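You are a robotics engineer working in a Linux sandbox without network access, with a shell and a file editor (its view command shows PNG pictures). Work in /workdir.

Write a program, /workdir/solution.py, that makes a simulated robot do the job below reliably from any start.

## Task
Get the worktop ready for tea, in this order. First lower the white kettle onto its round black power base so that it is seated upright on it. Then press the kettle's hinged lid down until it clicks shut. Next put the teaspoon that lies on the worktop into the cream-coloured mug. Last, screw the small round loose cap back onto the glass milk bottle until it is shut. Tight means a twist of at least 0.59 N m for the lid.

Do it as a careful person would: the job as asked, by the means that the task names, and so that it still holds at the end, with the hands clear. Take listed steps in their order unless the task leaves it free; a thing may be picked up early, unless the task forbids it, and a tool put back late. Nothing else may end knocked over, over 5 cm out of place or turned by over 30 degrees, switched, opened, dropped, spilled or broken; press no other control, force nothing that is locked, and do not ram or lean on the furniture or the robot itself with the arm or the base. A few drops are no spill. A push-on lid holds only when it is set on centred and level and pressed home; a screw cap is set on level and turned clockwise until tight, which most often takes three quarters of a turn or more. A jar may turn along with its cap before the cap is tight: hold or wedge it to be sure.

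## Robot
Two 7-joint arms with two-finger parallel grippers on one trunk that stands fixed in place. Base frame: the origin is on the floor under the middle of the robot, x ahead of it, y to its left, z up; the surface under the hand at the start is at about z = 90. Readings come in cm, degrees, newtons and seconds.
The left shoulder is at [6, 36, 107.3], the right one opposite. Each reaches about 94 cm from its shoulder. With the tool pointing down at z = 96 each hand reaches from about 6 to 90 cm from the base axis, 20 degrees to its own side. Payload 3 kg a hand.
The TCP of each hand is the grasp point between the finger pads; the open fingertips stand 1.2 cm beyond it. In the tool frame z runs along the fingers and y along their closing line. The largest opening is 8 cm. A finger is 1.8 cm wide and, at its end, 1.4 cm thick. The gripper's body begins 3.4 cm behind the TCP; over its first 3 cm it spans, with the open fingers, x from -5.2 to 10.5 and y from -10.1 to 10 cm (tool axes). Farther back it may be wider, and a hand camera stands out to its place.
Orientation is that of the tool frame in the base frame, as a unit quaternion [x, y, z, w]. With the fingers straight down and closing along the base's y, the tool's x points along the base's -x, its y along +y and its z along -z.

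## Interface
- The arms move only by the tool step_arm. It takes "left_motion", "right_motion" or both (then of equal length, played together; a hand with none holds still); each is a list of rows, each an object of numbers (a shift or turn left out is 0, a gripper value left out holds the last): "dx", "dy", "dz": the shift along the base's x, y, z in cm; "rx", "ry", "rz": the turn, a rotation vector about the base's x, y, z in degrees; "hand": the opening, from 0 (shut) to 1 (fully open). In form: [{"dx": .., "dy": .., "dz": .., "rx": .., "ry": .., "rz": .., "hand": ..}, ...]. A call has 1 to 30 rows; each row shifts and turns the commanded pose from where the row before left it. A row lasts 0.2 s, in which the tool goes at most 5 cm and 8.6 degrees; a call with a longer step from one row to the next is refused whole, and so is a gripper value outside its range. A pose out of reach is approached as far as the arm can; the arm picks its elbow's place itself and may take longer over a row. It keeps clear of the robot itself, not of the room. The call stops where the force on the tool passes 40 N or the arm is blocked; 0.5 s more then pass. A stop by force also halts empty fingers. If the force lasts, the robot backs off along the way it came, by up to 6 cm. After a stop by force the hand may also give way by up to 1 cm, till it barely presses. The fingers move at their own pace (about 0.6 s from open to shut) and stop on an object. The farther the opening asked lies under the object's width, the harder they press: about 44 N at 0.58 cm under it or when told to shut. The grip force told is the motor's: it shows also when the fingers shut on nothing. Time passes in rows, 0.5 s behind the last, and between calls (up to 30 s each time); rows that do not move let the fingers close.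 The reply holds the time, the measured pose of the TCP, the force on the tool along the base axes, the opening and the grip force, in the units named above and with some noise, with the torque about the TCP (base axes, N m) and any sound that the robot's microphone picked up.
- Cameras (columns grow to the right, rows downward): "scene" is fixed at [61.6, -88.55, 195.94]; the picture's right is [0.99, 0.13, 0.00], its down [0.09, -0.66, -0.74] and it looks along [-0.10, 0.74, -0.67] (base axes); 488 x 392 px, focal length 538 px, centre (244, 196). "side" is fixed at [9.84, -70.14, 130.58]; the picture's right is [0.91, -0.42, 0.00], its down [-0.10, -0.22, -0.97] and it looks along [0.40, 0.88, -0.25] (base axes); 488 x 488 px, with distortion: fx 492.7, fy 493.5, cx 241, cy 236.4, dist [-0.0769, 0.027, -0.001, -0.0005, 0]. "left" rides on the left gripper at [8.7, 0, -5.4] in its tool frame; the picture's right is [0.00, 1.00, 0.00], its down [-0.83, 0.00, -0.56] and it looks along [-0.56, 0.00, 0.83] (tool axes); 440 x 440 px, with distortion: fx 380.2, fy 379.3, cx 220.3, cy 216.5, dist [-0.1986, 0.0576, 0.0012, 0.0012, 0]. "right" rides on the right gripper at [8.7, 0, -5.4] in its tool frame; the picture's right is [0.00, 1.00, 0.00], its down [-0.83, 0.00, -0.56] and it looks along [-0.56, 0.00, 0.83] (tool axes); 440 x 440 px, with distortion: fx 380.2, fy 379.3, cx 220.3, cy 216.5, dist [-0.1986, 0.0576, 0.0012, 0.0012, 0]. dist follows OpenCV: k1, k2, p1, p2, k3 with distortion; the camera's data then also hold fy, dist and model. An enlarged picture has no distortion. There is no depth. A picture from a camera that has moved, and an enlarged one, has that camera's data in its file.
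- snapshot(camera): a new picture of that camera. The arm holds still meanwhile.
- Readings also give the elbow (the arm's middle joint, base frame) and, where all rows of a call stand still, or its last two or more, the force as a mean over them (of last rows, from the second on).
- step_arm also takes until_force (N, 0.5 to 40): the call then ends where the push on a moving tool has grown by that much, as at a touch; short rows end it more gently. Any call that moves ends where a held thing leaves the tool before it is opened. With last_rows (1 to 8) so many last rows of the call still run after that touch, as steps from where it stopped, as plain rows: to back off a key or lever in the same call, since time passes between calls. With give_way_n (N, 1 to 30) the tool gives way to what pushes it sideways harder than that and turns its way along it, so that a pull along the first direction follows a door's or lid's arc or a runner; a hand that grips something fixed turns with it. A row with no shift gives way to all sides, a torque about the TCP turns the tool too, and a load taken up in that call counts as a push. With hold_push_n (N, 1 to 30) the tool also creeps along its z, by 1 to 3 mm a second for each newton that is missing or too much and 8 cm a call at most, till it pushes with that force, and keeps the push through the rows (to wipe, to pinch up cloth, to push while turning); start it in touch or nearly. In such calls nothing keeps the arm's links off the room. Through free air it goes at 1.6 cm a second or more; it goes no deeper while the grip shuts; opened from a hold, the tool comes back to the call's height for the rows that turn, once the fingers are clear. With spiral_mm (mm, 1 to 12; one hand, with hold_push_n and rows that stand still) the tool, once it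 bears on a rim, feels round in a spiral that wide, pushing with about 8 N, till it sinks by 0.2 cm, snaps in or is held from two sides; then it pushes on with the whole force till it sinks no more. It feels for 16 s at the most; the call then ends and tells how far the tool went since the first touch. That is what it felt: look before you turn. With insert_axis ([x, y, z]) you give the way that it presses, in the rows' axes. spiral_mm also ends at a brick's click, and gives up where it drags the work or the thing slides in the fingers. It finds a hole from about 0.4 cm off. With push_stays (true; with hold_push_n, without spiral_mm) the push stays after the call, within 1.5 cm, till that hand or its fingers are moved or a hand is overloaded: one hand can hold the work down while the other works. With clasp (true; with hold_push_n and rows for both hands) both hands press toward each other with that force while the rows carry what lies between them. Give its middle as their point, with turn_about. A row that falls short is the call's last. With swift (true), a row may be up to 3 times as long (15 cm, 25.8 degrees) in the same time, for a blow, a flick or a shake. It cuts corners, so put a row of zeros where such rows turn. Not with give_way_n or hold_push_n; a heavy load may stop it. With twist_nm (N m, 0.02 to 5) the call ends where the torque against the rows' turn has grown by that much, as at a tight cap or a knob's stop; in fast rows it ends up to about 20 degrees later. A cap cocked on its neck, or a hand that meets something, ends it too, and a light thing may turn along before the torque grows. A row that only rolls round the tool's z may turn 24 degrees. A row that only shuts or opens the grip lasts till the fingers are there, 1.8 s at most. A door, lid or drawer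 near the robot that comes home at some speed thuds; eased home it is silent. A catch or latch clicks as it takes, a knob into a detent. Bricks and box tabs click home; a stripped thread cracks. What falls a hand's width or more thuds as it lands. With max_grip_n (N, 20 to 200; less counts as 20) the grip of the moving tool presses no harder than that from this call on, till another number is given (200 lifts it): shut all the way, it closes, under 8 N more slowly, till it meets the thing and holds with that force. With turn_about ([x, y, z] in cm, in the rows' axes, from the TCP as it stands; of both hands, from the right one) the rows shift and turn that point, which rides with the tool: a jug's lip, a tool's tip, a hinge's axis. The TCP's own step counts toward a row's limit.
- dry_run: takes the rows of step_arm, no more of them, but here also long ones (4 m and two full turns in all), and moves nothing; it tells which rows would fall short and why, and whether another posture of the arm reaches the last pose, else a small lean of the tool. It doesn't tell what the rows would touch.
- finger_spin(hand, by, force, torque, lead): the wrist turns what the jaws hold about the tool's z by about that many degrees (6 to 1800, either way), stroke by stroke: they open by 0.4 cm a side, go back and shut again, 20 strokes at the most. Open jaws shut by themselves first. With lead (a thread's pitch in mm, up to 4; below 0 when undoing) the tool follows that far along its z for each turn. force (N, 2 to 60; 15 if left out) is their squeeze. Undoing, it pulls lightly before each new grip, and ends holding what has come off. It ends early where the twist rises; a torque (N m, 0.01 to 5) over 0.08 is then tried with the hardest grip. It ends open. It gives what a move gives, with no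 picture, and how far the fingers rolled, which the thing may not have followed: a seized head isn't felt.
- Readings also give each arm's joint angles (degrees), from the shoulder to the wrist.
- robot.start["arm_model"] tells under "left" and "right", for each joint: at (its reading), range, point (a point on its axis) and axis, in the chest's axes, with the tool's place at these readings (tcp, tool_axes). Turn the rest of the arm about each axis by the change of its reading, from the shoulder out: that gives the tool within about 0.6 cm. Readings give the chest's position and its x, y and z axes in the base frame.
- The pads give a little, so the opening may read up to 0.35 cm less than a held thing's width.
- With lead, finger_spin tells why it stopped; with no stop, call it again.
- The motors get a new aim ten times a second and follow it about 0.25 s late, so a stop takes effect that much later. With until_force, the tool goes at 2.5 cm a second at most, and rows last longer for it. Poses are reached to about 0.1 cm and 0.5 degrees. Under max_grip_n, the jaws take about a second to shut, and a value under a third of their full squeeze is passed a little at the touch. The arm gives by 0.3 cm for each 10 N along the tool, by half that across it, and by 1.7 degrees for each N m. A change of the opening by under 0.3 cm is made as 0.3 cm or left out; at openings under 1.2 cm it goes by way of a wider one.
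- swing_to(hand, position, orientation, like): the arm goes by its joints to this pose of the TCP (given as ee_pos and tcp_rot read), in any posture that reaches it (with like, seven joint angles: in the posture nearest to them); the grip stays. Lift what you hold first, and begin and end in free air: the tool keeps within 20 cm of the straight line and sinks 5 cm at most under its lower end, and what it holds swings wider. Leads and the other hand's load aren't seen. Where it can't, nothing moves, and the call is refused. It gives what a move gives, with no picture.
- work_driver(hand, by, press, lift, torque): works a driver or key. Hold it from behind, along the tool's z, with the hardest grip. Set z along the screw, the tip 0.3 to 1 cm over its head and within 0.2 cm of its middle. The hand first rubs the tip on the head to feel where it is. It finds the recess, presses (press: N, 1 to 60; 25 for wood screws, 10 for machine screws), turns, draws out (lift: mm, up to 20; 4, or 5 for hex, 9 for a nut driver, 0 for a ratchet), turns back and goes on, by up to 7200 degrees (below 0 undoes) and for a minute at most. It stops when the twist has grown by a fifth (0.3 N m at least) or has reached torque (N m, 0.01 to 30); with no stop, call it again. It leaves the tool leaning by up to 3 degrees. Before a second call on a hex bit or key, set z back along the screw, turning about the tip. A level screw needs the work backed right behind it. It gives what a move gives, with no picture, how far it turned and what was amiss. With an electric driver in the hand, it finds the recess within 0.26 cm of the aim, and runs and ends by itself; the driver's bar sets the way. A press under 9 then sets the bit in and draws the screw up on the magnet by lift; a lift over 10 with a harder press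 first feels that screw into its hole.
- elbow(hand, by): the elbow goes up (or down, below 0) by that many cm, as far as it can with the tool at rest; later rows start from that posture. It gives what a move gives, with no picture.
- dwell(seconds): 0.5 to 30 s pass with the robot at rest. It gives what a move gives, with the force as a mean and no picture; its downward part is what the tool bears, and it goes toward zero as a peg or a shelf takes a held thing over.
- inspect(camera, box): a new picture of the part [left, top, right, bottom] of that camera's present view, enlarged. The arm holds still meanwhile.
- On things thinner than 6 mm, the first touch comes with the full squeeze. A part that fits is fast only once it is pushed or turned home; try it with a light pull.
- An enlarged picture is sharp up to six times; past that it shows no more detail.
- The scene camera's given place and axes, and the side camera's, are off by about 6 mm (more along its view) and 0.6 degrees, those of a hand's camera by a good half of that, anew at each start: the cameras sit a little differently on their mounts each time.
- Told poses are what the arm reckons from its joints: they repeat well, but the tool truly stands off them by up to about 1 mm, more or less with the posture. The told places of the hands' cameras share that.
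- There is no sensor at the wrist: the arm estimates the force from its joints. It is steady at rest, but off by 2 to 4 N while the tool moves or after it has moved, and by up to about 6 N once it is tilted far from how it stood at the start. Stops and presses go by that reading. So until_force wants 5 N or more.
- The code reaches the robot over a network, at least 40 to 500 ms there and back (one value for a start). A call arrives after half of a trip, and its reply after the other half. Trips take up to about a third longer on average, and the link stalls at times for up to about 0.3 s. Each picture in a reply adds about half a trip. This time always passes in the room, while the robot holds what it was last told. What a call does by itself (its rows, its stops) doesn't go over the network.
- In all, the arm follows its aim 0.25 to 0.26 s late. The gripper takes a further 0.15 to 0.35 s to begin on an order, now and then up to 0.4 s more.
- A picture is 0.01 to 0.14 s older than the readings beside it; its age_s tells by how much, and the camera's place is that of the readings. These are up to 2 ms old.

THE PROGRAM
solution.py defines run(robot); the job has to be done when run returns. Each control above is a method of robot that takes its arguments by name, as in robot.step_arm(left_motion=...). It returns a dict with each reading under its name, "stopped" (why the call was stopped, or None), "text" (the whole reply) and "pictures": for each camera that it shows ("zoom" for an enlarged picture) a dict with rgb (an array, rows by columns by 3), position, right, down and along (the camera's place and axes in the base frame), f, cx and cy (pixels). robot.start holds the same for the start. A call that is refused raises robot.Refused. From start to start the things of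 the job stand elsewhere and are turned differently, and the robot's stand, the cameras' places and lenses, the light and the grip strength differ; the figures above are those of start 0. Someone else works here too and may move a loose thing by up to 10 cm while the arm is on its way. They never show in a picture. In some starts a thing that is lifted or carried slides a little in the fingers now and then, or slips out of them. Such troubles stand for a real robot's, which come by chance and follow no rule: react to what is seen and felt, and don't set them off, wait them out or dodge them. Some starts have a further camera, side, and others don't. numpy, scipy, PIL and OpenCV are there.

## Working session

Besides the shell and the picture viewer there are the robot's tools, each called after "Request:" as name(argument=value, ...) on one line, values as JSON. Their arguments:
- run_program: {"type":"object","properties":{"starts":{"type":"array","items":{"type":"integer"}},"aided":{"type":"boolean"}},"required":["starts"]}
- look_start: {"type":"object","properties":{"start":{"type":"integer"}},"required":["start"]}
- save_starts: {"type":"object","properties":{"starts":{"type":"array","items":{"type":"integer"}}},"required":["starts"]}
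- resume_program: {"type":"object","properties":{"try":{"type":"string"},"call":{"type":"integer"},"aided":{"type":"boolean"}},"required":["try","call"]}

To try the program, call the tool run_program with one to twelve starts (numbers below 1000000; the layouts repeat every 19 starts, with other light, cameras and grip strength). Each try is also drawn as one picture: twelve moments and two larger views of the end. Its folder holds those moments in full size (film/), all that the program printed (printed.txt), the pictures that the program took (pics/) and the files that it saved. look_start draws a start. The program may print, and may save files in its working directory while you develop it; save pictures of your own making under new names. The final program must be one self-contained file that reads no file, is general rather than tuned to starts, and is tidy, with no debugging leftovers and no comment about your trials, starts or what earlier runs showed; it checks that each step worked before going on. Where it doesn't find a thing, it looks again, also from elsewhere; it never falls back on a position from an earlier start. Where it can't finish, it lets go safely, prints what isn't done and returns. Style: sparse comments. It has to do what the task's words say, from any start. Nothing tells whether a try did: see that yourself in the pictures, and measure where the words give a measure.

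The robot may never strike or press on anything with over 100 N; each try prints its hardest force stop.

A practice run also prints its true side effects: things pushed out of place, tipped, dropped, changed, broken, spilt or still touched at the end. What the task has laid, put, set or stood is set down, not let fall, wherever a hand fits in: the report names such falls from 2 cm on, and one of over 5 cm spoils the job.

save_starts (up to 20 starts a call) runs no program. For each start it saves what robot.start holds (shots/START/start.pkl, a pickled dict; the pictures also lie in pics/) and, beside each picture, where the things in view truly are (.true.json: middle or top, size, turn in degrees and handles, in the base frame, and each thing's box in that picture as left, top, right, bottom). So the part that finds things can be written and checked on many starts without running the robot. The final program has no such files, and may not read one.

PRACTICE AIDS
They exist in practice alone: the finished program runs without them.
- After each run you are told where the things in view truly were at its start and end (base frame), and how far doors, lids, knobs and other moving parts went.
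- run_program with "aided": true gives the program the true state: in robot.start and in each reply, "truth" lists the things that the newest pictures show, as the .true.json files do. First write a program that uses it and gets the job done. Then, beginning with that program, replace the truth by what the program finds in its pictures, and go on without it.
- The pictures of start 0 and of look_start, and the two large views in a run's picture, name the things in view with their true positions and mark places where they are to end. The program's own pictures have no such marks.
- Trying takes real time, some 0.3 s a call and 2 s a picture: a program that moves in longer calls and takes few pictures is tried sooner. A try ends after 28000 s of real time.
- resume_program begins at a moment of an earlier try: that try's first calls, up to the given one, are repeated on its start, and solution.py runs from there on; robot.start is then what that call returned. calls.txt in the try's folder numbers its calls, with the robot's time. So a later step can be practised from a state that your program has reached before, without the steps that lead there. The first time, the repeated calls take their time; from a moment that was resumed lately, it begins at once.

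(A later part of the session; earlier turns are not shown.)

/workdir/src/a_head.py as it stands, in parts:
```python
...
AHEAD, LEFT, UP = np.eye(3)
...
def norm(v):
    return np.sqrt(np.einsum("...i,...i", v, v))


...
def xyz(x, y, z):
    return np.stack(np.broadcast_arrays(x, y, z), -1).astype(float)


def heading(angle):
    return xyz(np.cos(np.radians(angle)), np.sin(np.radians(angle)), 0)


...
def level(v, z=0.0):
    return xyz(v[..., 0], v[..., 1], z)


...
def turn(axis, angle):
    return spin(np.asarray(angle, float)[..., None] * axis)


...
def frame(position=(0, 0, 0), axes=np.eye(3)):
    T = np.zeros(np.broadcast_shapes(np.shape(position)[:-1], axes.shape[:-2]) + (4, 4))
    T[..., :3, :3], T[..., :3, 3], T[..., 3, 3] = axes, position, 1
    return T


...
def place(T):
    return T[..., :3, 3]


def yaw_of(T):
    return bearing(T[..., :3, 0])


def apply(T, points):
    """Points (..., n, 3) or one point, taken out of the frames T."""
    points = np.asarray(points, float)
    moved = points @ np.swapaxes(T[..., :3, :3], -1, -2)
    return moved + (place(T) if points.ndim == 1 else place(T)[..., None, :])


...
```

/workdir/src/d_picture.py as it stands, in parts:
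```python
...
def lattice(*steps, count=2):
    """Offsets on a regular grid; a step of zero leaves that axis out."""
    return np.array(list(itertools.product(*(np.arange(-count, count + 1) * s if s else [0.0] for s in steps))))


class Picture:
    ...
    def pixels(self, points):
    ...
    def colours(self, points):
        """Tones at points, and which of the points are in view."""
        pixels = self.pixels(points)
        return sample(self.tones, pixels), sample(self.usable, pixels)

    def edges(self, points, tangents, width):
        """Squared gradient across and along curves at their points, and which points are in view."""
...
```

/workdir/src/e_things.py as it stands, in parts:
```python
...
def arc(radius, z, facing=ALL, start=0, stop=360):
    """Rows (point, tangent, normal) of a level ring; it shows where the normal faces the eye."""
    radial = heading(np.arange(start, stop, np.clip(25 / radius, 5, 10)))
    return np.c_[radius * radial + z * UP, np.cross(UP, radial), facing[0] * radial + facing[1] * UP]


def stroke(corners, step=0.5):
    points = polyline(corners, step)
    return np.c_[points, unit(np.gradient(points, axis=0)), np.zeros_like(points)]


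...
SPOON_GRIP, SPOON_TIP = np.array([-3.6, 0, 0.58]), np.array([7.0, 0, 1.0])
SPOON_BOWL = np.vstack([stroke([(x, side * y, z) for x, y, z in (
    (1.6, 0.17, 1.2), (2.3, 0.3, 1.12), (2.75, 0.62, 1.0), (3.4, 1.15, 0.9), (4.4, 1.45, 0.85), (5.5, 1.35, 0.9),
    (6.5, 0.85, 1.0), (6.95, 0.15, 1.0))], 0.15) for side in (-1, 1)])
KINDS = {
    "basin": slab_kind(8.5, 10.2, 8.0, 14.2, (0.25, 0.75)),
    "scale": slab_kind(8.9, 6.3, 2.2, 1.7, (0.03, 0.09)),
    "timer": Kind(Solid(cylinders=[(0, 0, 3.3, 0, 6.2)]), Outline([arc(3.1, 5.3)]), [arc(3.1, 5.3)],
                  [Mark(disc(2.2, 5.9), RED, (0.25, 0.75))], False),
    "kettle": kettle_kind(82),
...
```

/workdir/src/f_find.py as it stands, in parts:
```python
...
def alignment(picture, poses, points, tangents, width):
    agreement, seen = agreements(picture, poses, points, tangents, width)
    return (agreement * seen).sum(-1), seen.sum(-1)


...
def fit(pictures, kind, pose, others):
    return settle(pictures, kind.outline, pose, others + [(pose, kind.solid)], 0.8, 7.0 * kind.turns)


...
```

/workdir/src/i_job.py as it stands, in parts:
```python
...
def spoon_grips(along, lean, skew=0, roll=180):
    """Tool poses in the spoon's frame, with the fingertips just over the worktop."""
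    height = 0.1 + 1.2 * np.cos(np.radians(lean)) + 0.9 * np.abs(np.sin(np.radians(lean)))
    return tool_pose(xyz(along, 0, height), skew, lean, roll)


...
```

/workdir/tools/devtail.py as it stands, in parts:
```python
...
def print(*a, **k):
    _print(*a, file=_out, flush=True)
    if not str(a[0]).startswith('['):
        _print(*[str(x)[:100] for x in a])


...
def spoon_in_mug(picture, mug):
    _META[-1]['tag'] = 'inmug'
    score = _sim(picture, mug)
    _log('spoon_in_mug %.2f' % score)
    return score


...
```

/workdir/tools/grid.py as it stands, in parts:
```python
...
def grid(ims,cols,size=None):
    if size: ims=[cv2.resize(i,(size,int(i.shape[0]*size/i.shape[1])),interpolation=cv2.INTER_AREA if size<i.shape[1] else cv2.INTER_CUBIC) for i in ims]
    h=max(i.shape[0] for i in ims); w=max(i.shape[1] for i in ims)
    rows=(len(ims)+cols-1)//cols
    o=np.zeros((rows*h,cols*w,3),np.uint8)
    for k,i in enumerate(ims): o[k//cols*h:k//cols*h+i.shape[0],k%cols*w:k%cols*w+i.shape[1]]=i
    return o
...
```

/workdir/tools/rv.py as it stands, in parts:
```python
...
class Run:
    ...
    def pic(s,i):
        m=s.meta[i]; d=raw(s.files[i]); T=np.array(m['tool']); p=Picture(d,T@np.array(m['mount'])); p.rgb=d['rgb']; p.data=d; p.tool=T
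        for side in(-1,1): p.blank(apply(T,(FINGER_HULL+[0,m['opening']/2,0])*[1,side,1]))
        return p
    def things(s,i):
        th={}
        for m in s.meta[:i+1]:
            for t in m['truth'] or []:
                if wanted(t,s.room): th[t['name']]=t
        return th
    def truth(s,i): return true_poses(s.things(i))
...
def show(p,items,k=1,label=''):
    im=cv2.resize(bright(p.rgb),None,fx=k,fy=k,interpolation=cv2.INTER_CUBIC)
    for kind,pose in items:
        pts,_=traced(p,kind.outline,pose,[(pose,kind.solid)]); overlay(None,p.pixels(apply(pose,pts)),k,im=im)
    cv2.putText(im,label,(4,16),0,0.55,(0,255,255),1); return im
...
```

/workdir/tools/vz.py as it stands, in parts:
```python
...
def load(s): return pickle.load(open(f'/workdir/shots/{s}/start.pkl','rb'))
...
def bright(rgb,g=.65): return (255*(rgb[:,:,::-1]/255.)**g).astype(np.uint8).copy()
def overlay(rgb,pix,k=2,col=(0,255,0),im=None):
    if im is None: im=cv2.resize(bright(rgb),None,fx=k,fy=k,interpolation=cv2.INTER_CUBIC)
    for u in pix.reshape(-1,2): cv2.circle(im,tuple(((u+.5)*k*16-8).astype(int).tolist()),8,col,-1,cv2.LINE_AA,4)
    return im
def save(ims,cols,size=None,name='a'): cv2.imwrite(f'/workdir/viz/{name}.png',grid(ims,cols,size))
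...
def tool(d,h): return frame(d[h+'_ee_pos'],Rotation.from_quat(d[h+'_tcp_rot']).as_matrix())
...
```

View /workdir/viz/a.png

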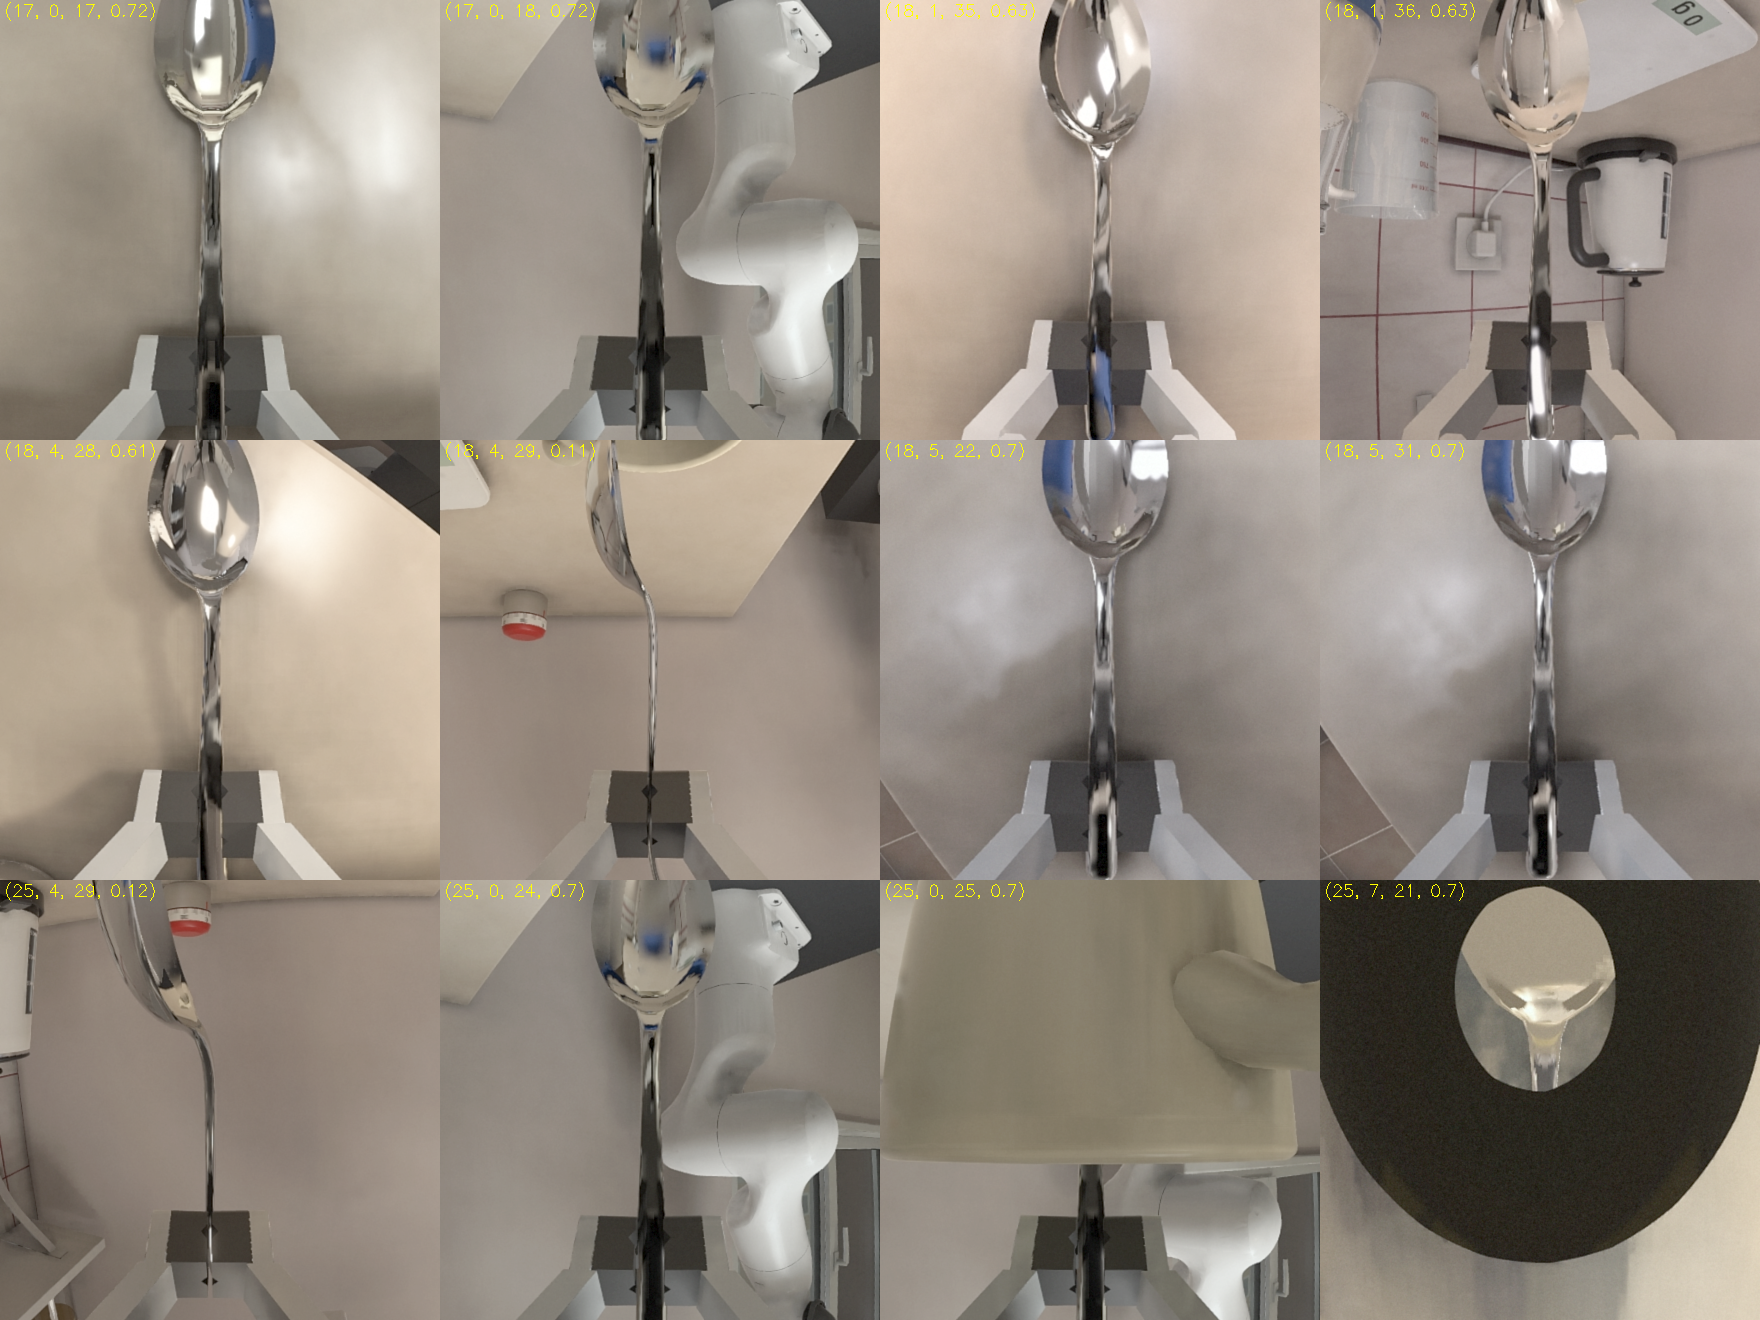

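```bash
cd /workdir; cat > exp/sih.py <<'E'
import sys; sys.path.insert(0,'/workdir/tools')
from rv import *
KEEL=stroke([(x,0,z) for x,z in ((1.0,1.1),(1.6,1.12),(2.1,1.0),(2.45,0.65),(2.9,0.33),(3.6,0.08),(4.6,-0.02),(5.7,0.15),(6.5,0.55),(6.95,0.95))],0.12)
def sih(picture,tool,held,rolled,slope=9):
    pitches, slides = (grid.ravel() for grid in np.meshgrid(np.arange(-10, 90, 2.0), np.arange(-0.4, 2.1, 0.2)))
    helds, out = frame(xyz(-slides, 0, 0)) @ held @ frame(axes=turn(LEFT, pitches)), []
    C=np.vstack([SPOON_BOWL,KEEL,KEEL])
    for roll in (-90,90):
      for slope in (5,7,9,11):
        S=inv(helds) @ frame(SPOON_GRIP, turn(AHEAD, roll) @ turn(LEFT, slope)) @ frame(-SPOON_GRIP)
        total, seen = alignment(picture, tool@S, C[:, :3], C[:, 3:6], 1.4)
        sc=total/(seen+12); k=np.argmax(sc); out.append((sc[k],roll,slope,pitches[k],slides[k],tool@S[k]))
    return sorted(out,key=lambda o:-o[0]),C
ims=[]
for r,s,i,j in [(18,4,29,28),(25,4,29,28)]:
    R=Run(r,s); p=R.pic(i); 
    t=R.things(i)['teaspoon']; print(t)
    if r==18: T0=np.array(R.meta[j]['tool']); sp=R.truth(j-1)['spoon']; held=inv(sp)@T0
    else:
        sp=R.truth(j)['spoon']; T0=np.array(R.meta[j]['tool']); h=inv(sp)@T0; lean=np.degrees(np.arccos(-h[2,2])); held=spoon_grips(-3.6,lean)
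    print(held)
    out,C=sih(p,p.tool,held,True)
    for o in out[:5]: print(np.array(o[:5]),apply(o[5],[0,0,0.6]))
    im=cv2.resize(bright(p.rgb),None,fx=2,fy=2); overlay(None,p.pixels(apply(out[0][5],C[:,:3])),2,im=im); ims.append(im)
save(ims,2)
E
python3 exp/sih.py
```

```text
{'name': 'teaspoon', 'centre': [47.3, 7.3, 108.9], 'size': [14.0, 2.9, 1.4], 'yaw': -63.0, 'tilt': 100, 'foot_top_z': [101.9, 116.0], 'handles': [[47.0, 7.9, 110.7]]}
[[ 0.88 -0.    0.47 -3.3 ]
 [-0.   -1.   -0.   -0.04]
 [ 0.47  0.   -0.88  1.99]
 [ 0.    0.    0.    1.  ]]
[ 0.54 90.    7.   -2.    0.2 ] [ 47.49   7.13 108.86]
[ 0.48 90.    9.   12.    1.  ] [ 47.57   7.95 108.21]
[  0.46  90.     5.   -10.     0.  ] [ 47.38   6.7  109.05]
[ 0.42 90.   11.   20.    2.  ] [ 47.66   8.57 107.39]
[  0.11 -90.     5.    58.     0.  ] [ 46.64  10.2  110.94]
{'name': 'teaspoon', 'centre': [47.8, 8.2, 109.0], 'size': [14.0, 2.9, 1.4], 'yaw': -82.0, 'tilt': 100, 'foot_top_z': [102.0, 116.0], 'handles': [[47.7, 8.9, 110.8]]}
[[ 1.    0.    0.03 -3.6 ]
 [ 0.   -1.    0.    0.  ]
 [ 0.03  0.   -1.    1.32]
 [ 0.    0.    0.    1.  ]]
[ 0.54 90.    7.   -2.    0.2 ] [ 47.72   7.37 108.78]
[ 0.52 90.    5.    6.    0.  ] [ 47.77   7.96 108.9 ]
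[ 0.48 90.    9.    8.    0.  ] [ 48.05   8.02 108.92]
[ 0.47 90.   11.   30.    1.4 ] [ 48.63   9.51 107.83]
[  0.09 -90.     5.    88.     1.  ] [ 48.58  12.6  111.54]
```

View /workdir/viz/a.png

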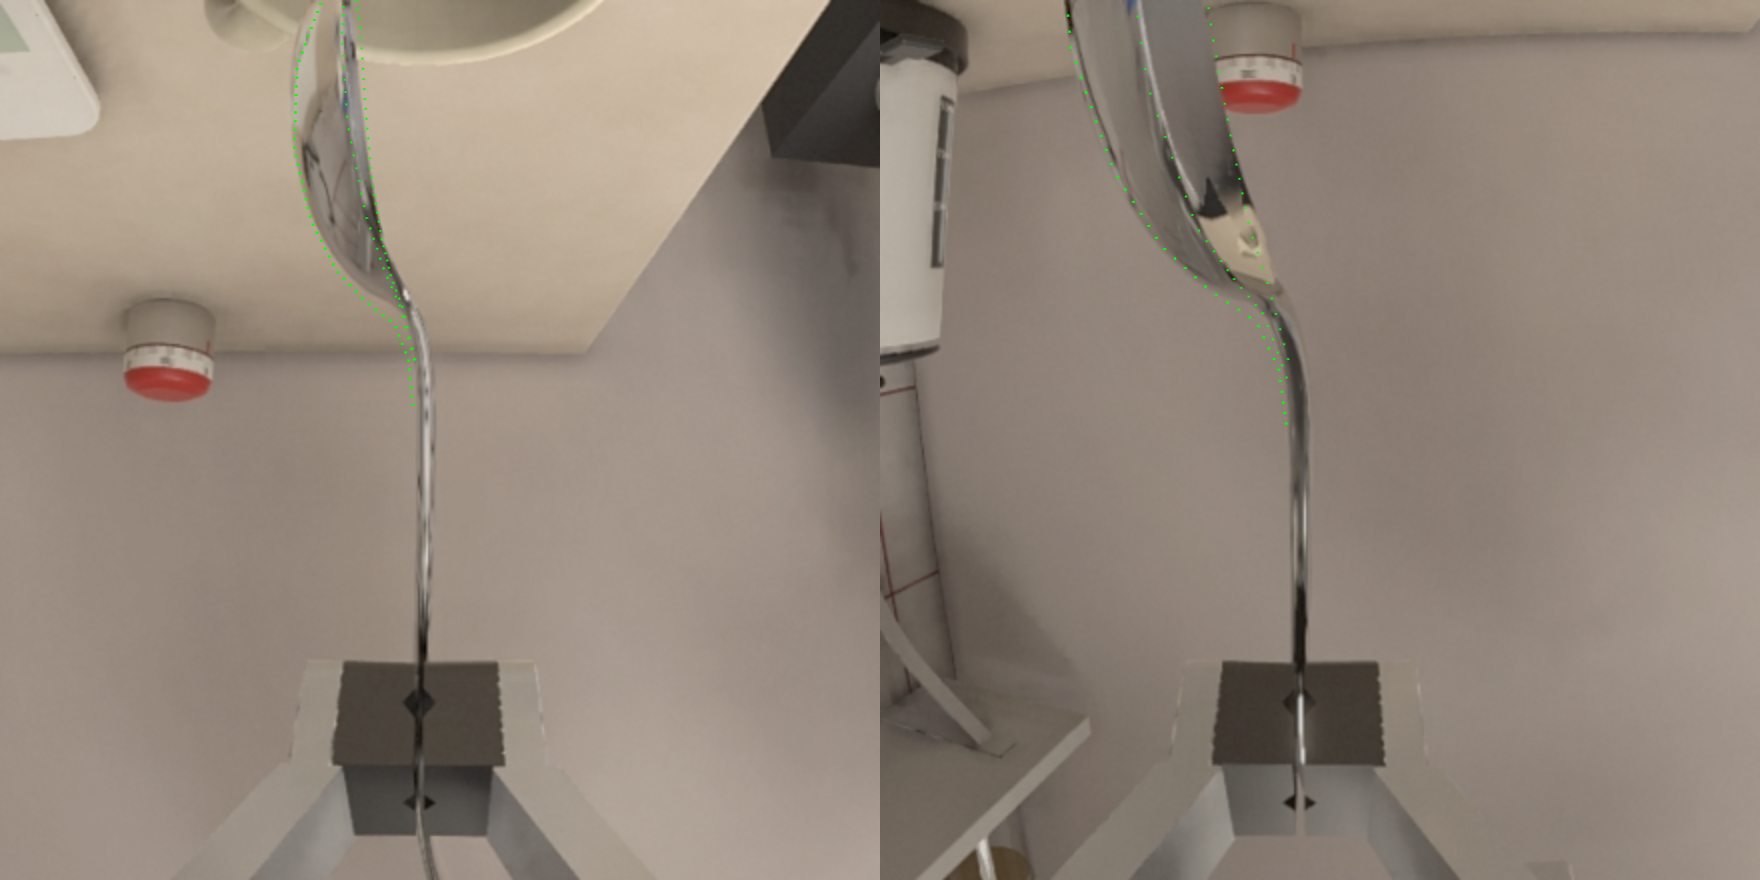

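```bash
cd /workdir; cat > exp/mugs.py <<'E'
import sys; sys.path.insert(0,'/workdir/tools')
from rv import *
import pickle
items=[]
for r,s in [(18,k) for k in range(1,11)]+[(25,0),(25,4),(25,7),(17,0)]:
    R=Run(r,s)
    for i,m in enumerate(R.meta):
        th=R.things(i); T=R.truth(i).get('mug')
        if T is None or 'teaspoon' not in th or m['opening']<1.3 and m['opening']>0.05: continue
        eye=place(np.array(m['tool'])@np.array(m['mount'])); d=eye-place(T)-9.5*UP
        if norm(d)>48 or d[2]/norm(d)<0.6: continue
        p=R.pic(i); pts=apply(T,arc(4,9.5)[:,:3])
        if p.colours(pts)[1].min()<0.9: continue
        c=np.array(th['teaspoon']['centre']); inside=norm(level(c-place(T)))<3.6 and c[2]<100
        items.append((inside,r,s,i,T,p))
print(len(items),sum(x[0] for x in items))
pickle.dump([x[:5] for x in items],open('exp/mugs.pkl','wb'))
ims=[]
ins=[x for x in items if x[0]]; out=[x for x in items if not x[0]]
ins=[x for x in ins if x[1:3]!=(25,4)]+[x for x in ins if x[1:3]==(25,4)][:8]
for inside,r,s,i,T,p in ins[:30]+out[::max(1,len(out)//24)][:24]:
    U,V=np.meshgrid(np.arange(-7,7,1/14),np.arange(7,-7,-1/14))
    im=bright(cv2.remap(p.rgb,p.pixels(apply(T,xyz(U,V,9.5))).astype(np.float32),None,cv2.INTER_CUBIC),0.8)
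    cv2.putText(im,str((r,s,i)),(2,12),0,0.4,(0,0,255),1); ims.append(im)
save(ims,9)
E
python3 exp/mugs.py
```

```text
126 47
```

View /workdir/viz/a.png

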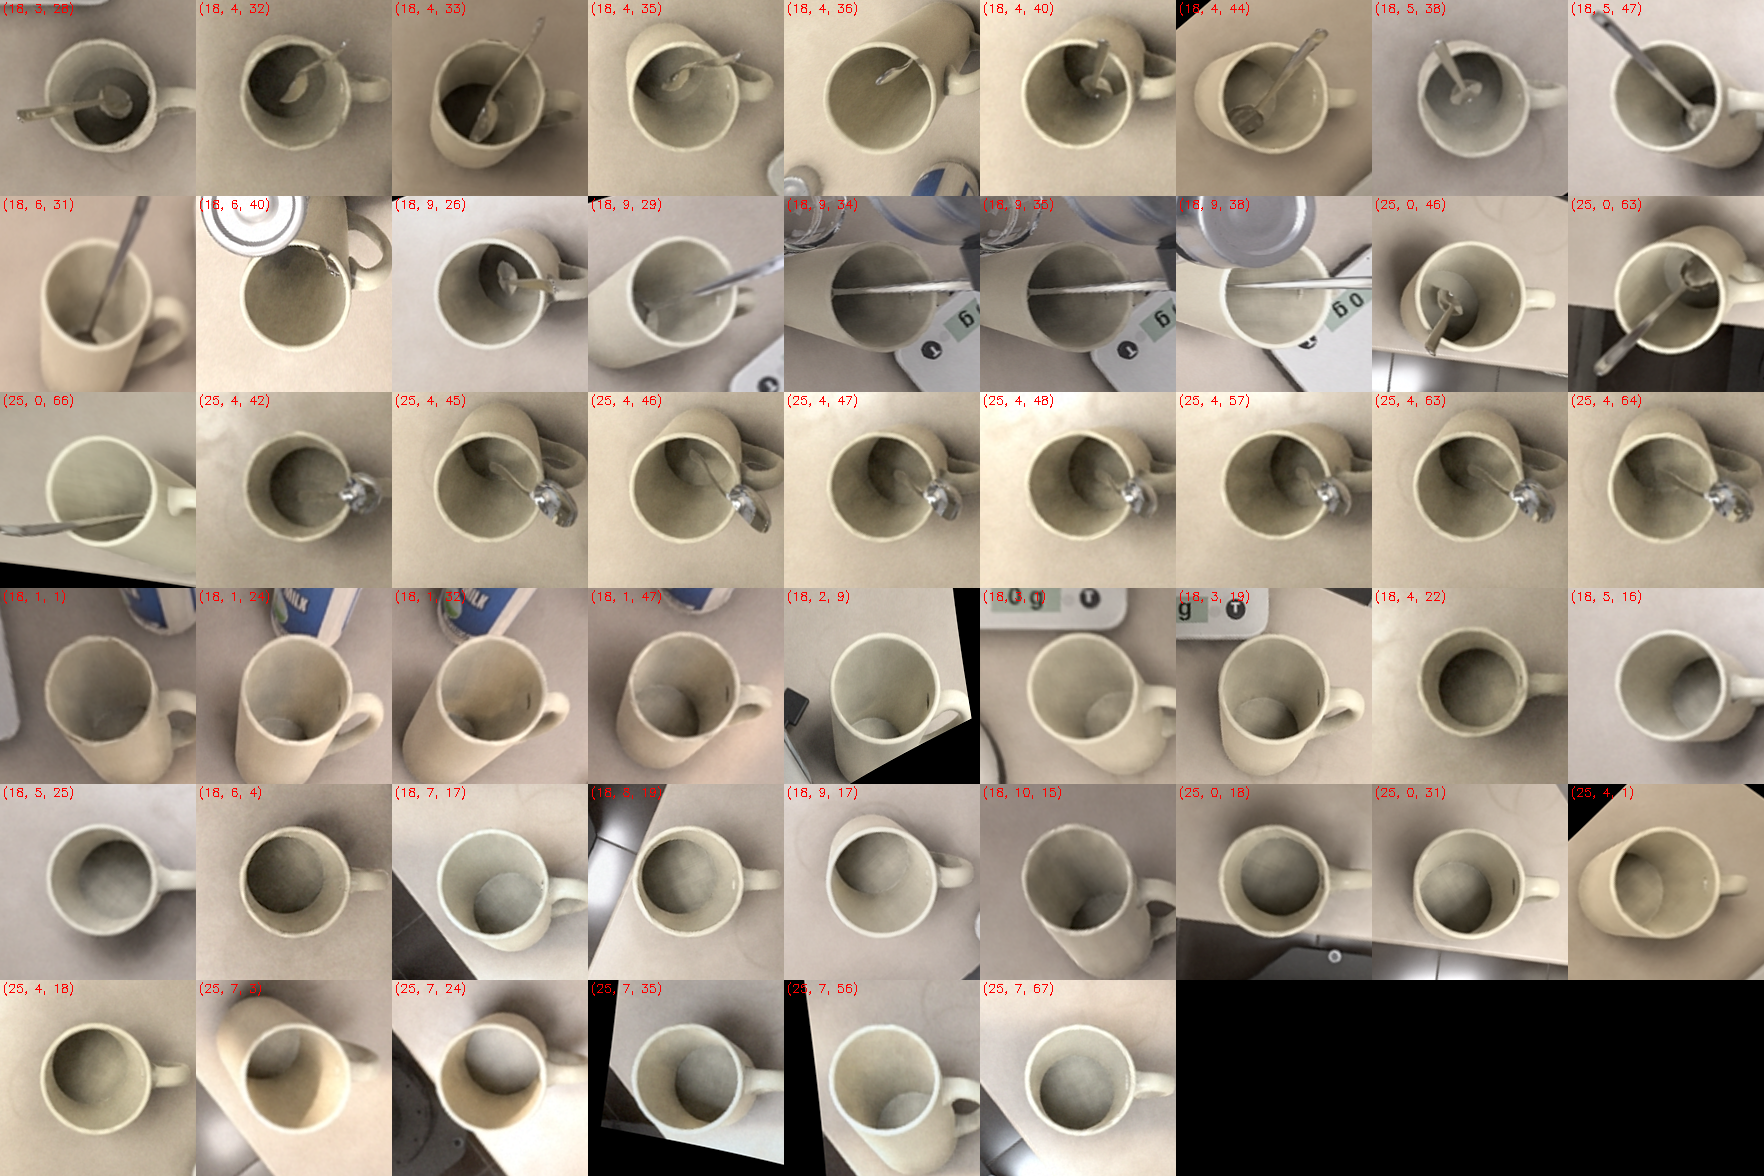

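```bash
cd /workdir; cat > exp/mugs2.py <<'E'
import sys; sys.path.insert(0,'/workdir/tools')
from rv import *
import pickle
items=pickle.load(open('exp/mugs.pkl','rb')); runs={}
res=[]
for inside,r,s,i,T in items:
    R=runs.setdefault((r,s),None) or Run(r,s); runs[r,s]=R; p=R.pic(i)
    T=fit([p],KINDS['mug'],T,[])
    d=p.eye-place(T)-9.5*UP; el=np.degrees(np.arcsin(d[2]/norm(d)))
    az=np.arange(0,360,2.); row=[]
    for radii in ([3.7],[3.55,3.7,3.85],[3.3,3.5,3.7,3.9,4.1]):
        pts=apply(T,np.array(radii)[:,None,None]*heading(az)+9.5*UP); tg=np.broadcast_to(heading(az+90+yaw_of(T)),pts.shape)
        across,along,seen=p.edges(pts,tg,0.9)
        e=ndimage.uniform_filter1d(along.mean(0),7,mode='wrap')
        row+=[np.sqrt(e.max()),np.sqrt(e.max()/np.percentile(e,75))]
    # brightness dip of the ring
    tones,_=p.colours(apply(T,np.array([3.6,3.72,3.85])[:,None,None]*heading(az)+9.5*UP)); b=tones[...,0].max(0)
    dip=(ndimage.grey_closing(b,25,mode='wrap')-b).max()
    res.append([inside,r,s,i,norm(d),el,*row,dip,spoon_in_mug(p,T)])
res=np.array(res); np.save('exp/mugs.npy',res)
np.set_printoptions(precision=3,suppress=True,linewidth=200)
ok=(res[:,4]<40)&(res[:,5]>55)
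for c in range(6,res.shape[1]):
    a=np.sort(res[(res[:,0]==1)&ok,c]); b=np.sort(res[(res[:,0]==0)&ok,c])
    print(c,len(a),len(b),'in',a[:6],np.median(a).round(3),'empty',b[-6:],np.median(b).round(3))
E
python3 exp/mugs2.py
```

```text
6 19 31 in [0.046 0.066 0.072 0.074 0.074 0.075] 0.096 empty [0.024 0.025 0.025 0.026 0.035 0.049] 0.016
7 19 31 in [4.582 4.677 5.893 6.723 6.835 7.73 ] 8.946 empty [2.436 2.44  2.537 2.76  3.129 4.007] 1.923
8 19 31 in [0.048 0.059 0.081 0.082 0.083 0.084] 0.097 empty [0.03  0.033 0.034 0.036 0.038 0.048] 0.023
9 19 31 in [4.193 4.589 4.854 6.557 7.498 8.113] 8.308 empty [3.02  3.232 3.324 3.93  4.009 5.198] 2.412
10 19 31 in [0.048 0.049 0.064 0.083 0.083 0.084] 0.091 empty [0.038 0.038 0.039 0.045 0.047 0.056] 0.031
11 19 31 in [2.954 3.7   4.267 5.02  5.429 5.516] 6.312 empty [3.918 3.988 4.021 4.404 4.572 4.755] 2.826
12 19 31 in [0.381 0.632 0.655 0.691 0.726 0.766] 0.838 empty [0.169 0.172 0.18  0.267 0.705 0.779] 0.135
13 19 31 in [0.06  0.068 0.069 0.103 0.11  0.117] 0.159 empty [0.006 0.008 0.016 0.039 0.071 0.209] -0.002
```

```bash
cd /workdir; python3 - <<'E'
import numpy as np
np.set_printoptions(precision=3,suppress=True,linewidth=200)
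res=np.load('exp/mugs.npy')[:,[0,1,2,3,4,5,6,7,12]]
a=res[res[:,0]==1]; print(a[np.argsort(a[:,7])][:12])
b=res[res[:,0]==0]; print(b[np.argsort(-b[:,7])][:12])
E
```

```text
[[  1.     18.      4.     32.     41.781  80.164   0.027   1.505   0.392]
 [  1.     18.      4.     33.     48.01   72.969   0.037   2.124   0.29 ]
 [  1.     18.      5.     38.     45.37   78.553   0.028   2.417   0.433]
 [  1.     18.      6.     40.     29.557  45.997   0.055   2.444   1.039]
 [  1.     18.      4.     36.     22.463  42.086   0.027   3.177   0.698]
 [  1.     18.      3.     28.     47.097  79.639   0.061   3.914   0.616]
 [  1.     18.      9.     38.     30.165  39.143   0.086   4.079   0.602]
 [  1.     25.      4.    142.     47.636  81.421   0.104   4.208   0.849]
 [  1.     25.      4.     93.     43.522  55.071   0.067   4.521   0.392]
 [  1.     25.      4.    101.     38.082  81.606   0.129   4.582   0.866]
 [  1.     18.      4.     35.     33.371  69.331   0.046   4.677   0.381]
 [  1.     25.      4.     92.     46.531  65.01    0.071   4.942   0.75 ]]
[[ 0.    25.     7.    24.    39.524 75.875  0.025  4.007  0.068]
 [ 0.    18.     9.    15.    43.066 63.805  0.023  3.149  0.062]
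 [ 0.    25.     0.    31.    31.431 77.479  0.024  3.129  0.122]
 [ 0.    18.     1.    21.    41.965 64.839  0.038  3.068  0.182]
 [ 0.    18.     8.     4.    41.416 72.307  0.028  2.854  0.124]
 [ 0.    18.     4.    25.    32.837 79.107  0.049  2.76   0.779]
 [ 0.    18.     2.    16.    40.795 69.499  0.034  2.728  0.096]
 [ 0.    25.     7.    76.    44.326 62.962  0.03   2.661  0.081]
 [ 0.    25.     7.    37.    35.698 67.375  0.025  2.537  0.156]
 [ 0.    25.     0.    38.    46.07  81.596  0.019  2.515  0.056]
 [ 0.    18.     5.    25.    46.798 80.691  0.019  2.462  0.086]
 [ 0.    18.     1.    40.    41.294 74.469  0.023  2.451  0.193]]
```

```bash
cd /workdir; cat > exp/mugs3.py <<'E'
import sys; sys.path.insert(0,'/workdir/tools')
from rv import *
res=np.load('exp/mugs.npy'); b=res[res[:,0]==0]; b=b[np.argsort(-b[:,12])][:4]; print(b[:,[1,2,3,4,5,6,12]])
ims=[]
for row in b:
    R=Run(int(row[1]),int(row[2])); i=int(row[3]); p=R.pic(i); T=fit([p],KINDS['mug'],R.truth(i)['mug'],[])
    ims.append(show(p,[(KINDS['mug'],T)],1,str(row[1:4])))
save(ims,4)
E
python3 exp/mugs3.py
```

```text
[[18.    4.   25.   32.84 79.11  0.05  0.78]
 [25.    7.   47.   32.62 81.53  0.04  0.71]
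 [18.    1.   30.   47.85 75.63  0.03  0.46]
 [18.   10.    4.   38.7  82.91  0.01  0.27]]
```

View /workdir/viz/a.png

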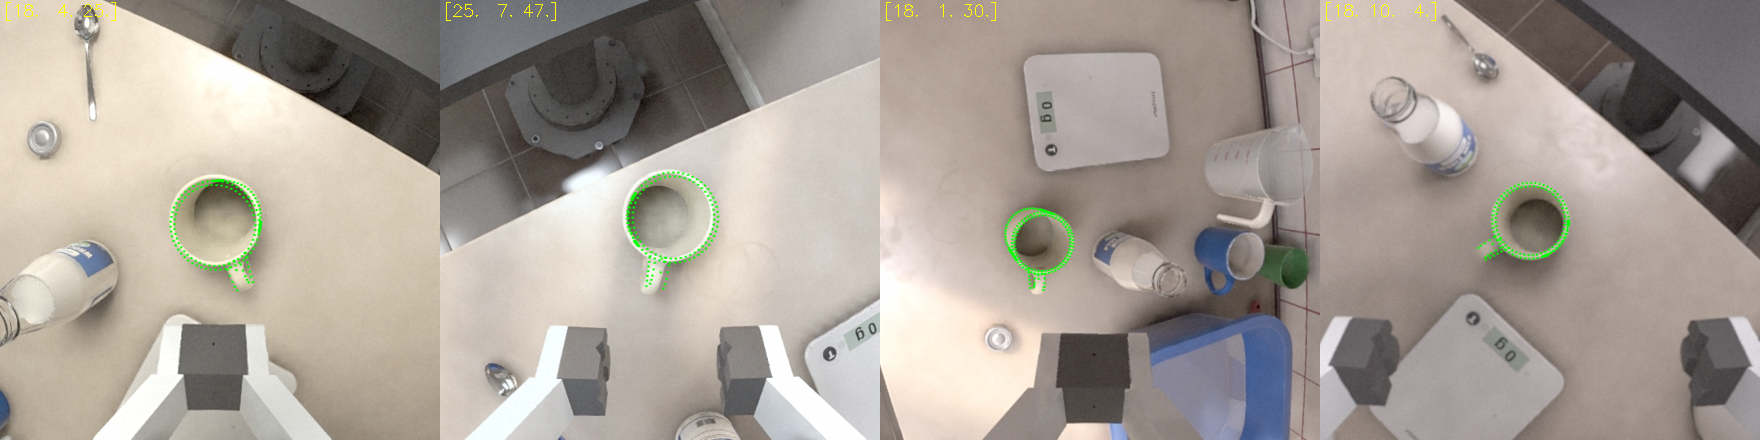

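```bash
cd /workdir; cat > exp/mugs2.py <<'E'
import sys; sys.path.insert(0,'/workdir/tools')
from rv import *
import pickle
items=pickle.load(open('exp/mugs.pkl','rb')); runs={}
res=[]
for inside,r,s,i,T in items:
    R=runs.setdefault((r,s),None) or Run(r,s); runs[r,s]=R; p=R.pic(i)
    T=fit([p],KINDS['mug'],T,[])
    d=p.eye-place(T)-9.5*UP; el=np.degrees(np.arcsin(d[2]/norm(d))); row=[]
    rims = apply(T, lattice(0.15, 0.15, 0,count=3)[:, None] + 3.72 * heading(np.arange(0, 360, 2.0)) + 9.5 * UP)
    light = p.colours(rims)[0][..., 0]
    for w in (15,25):
        dip=(ndimage.grey_closing(light, (1, w), mode="wrap") - light).max(1)
        row+=[dip.min(),dip[np.argmax(light.mean(1))]]
        sm=ndimage.gaussian_filter1d(light,1,axis=1,mode='wrap')
        dip=(ndimage.grey_closing(sm, (1, w), mode="wrap") - ndimage.grey_opening(sm, (1, w), mode="wrap")).max(1)
        row+=[dip.min(),dip[np.argmax(light.mean(1))]]
    res.append([inside,r,s,i,norm(d),el,*row])
res=np.array(res)
np.set_printoptions(precision=3,suppress=True,linewidth=200)
ok=(res[:,4]<48)&(res[:,5]>50)
for c in range(6,res.shape[1]):
    a=np.sort(res[(res[:,0]==1)&ok,c]); b=np.sort(res[(res[:,0]==0)&ok,c])
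    print(c,len(a),len(b),'in',a[:6],np.median(a).round(3),'empty',b[-6:],np.median(b).round(3))
E
python3 exp/mugs2.py
```

```text
6 40 79 in [0.106 0.112 0.121 0.121 0.132 0.141] 0.226 empty [0.111 0.114 0.115 0.121 0.125 0.136] 0.07
7 40 79 in [0.12  0.192 0.384 0.445 0.518 0.578] 0.725 empty [0.26  0.304 0.332 0.333 0.339 0.34 ] 0.108
8 40 79 in [0.065 0.091 0.107 0.125 0.137 0.139] 0.242 empty [0.103 0.106 0.112 0.115 0.119 0.134] 0.06
9 40 79 in [0.096 0.143 0.328 0.36  0.458 0.511] 0.626 empty [0.185 0.24  0.249 0.257 0.262 0.306] 0.089
10 40 79 in [0.16  0.172 0.191 0.208 0.212 0.214] 0.293 empty [0.144 0.148 0.148 0.15  0.157 0.177] 0.095
11 40 79 in [0.199 0.277 0.398 0.547 0.561 0.65 ] 0.783 empty [0.3   0.313 0.333 0.373 0.388 0.412] 0.127
12 40 79 in [0.112 0.168 0.177 0.196 0.196 0.198] 0.289 empty [0.162 0.164 0.166 0.167 0.167 0.188] 0.079
13 40 79 in [0.137 0.196 0.364 0.378 0.478 0.585] 0.697 empty [0.24  0.249 0.249 0.272 0.334 0.363] 0.104
```

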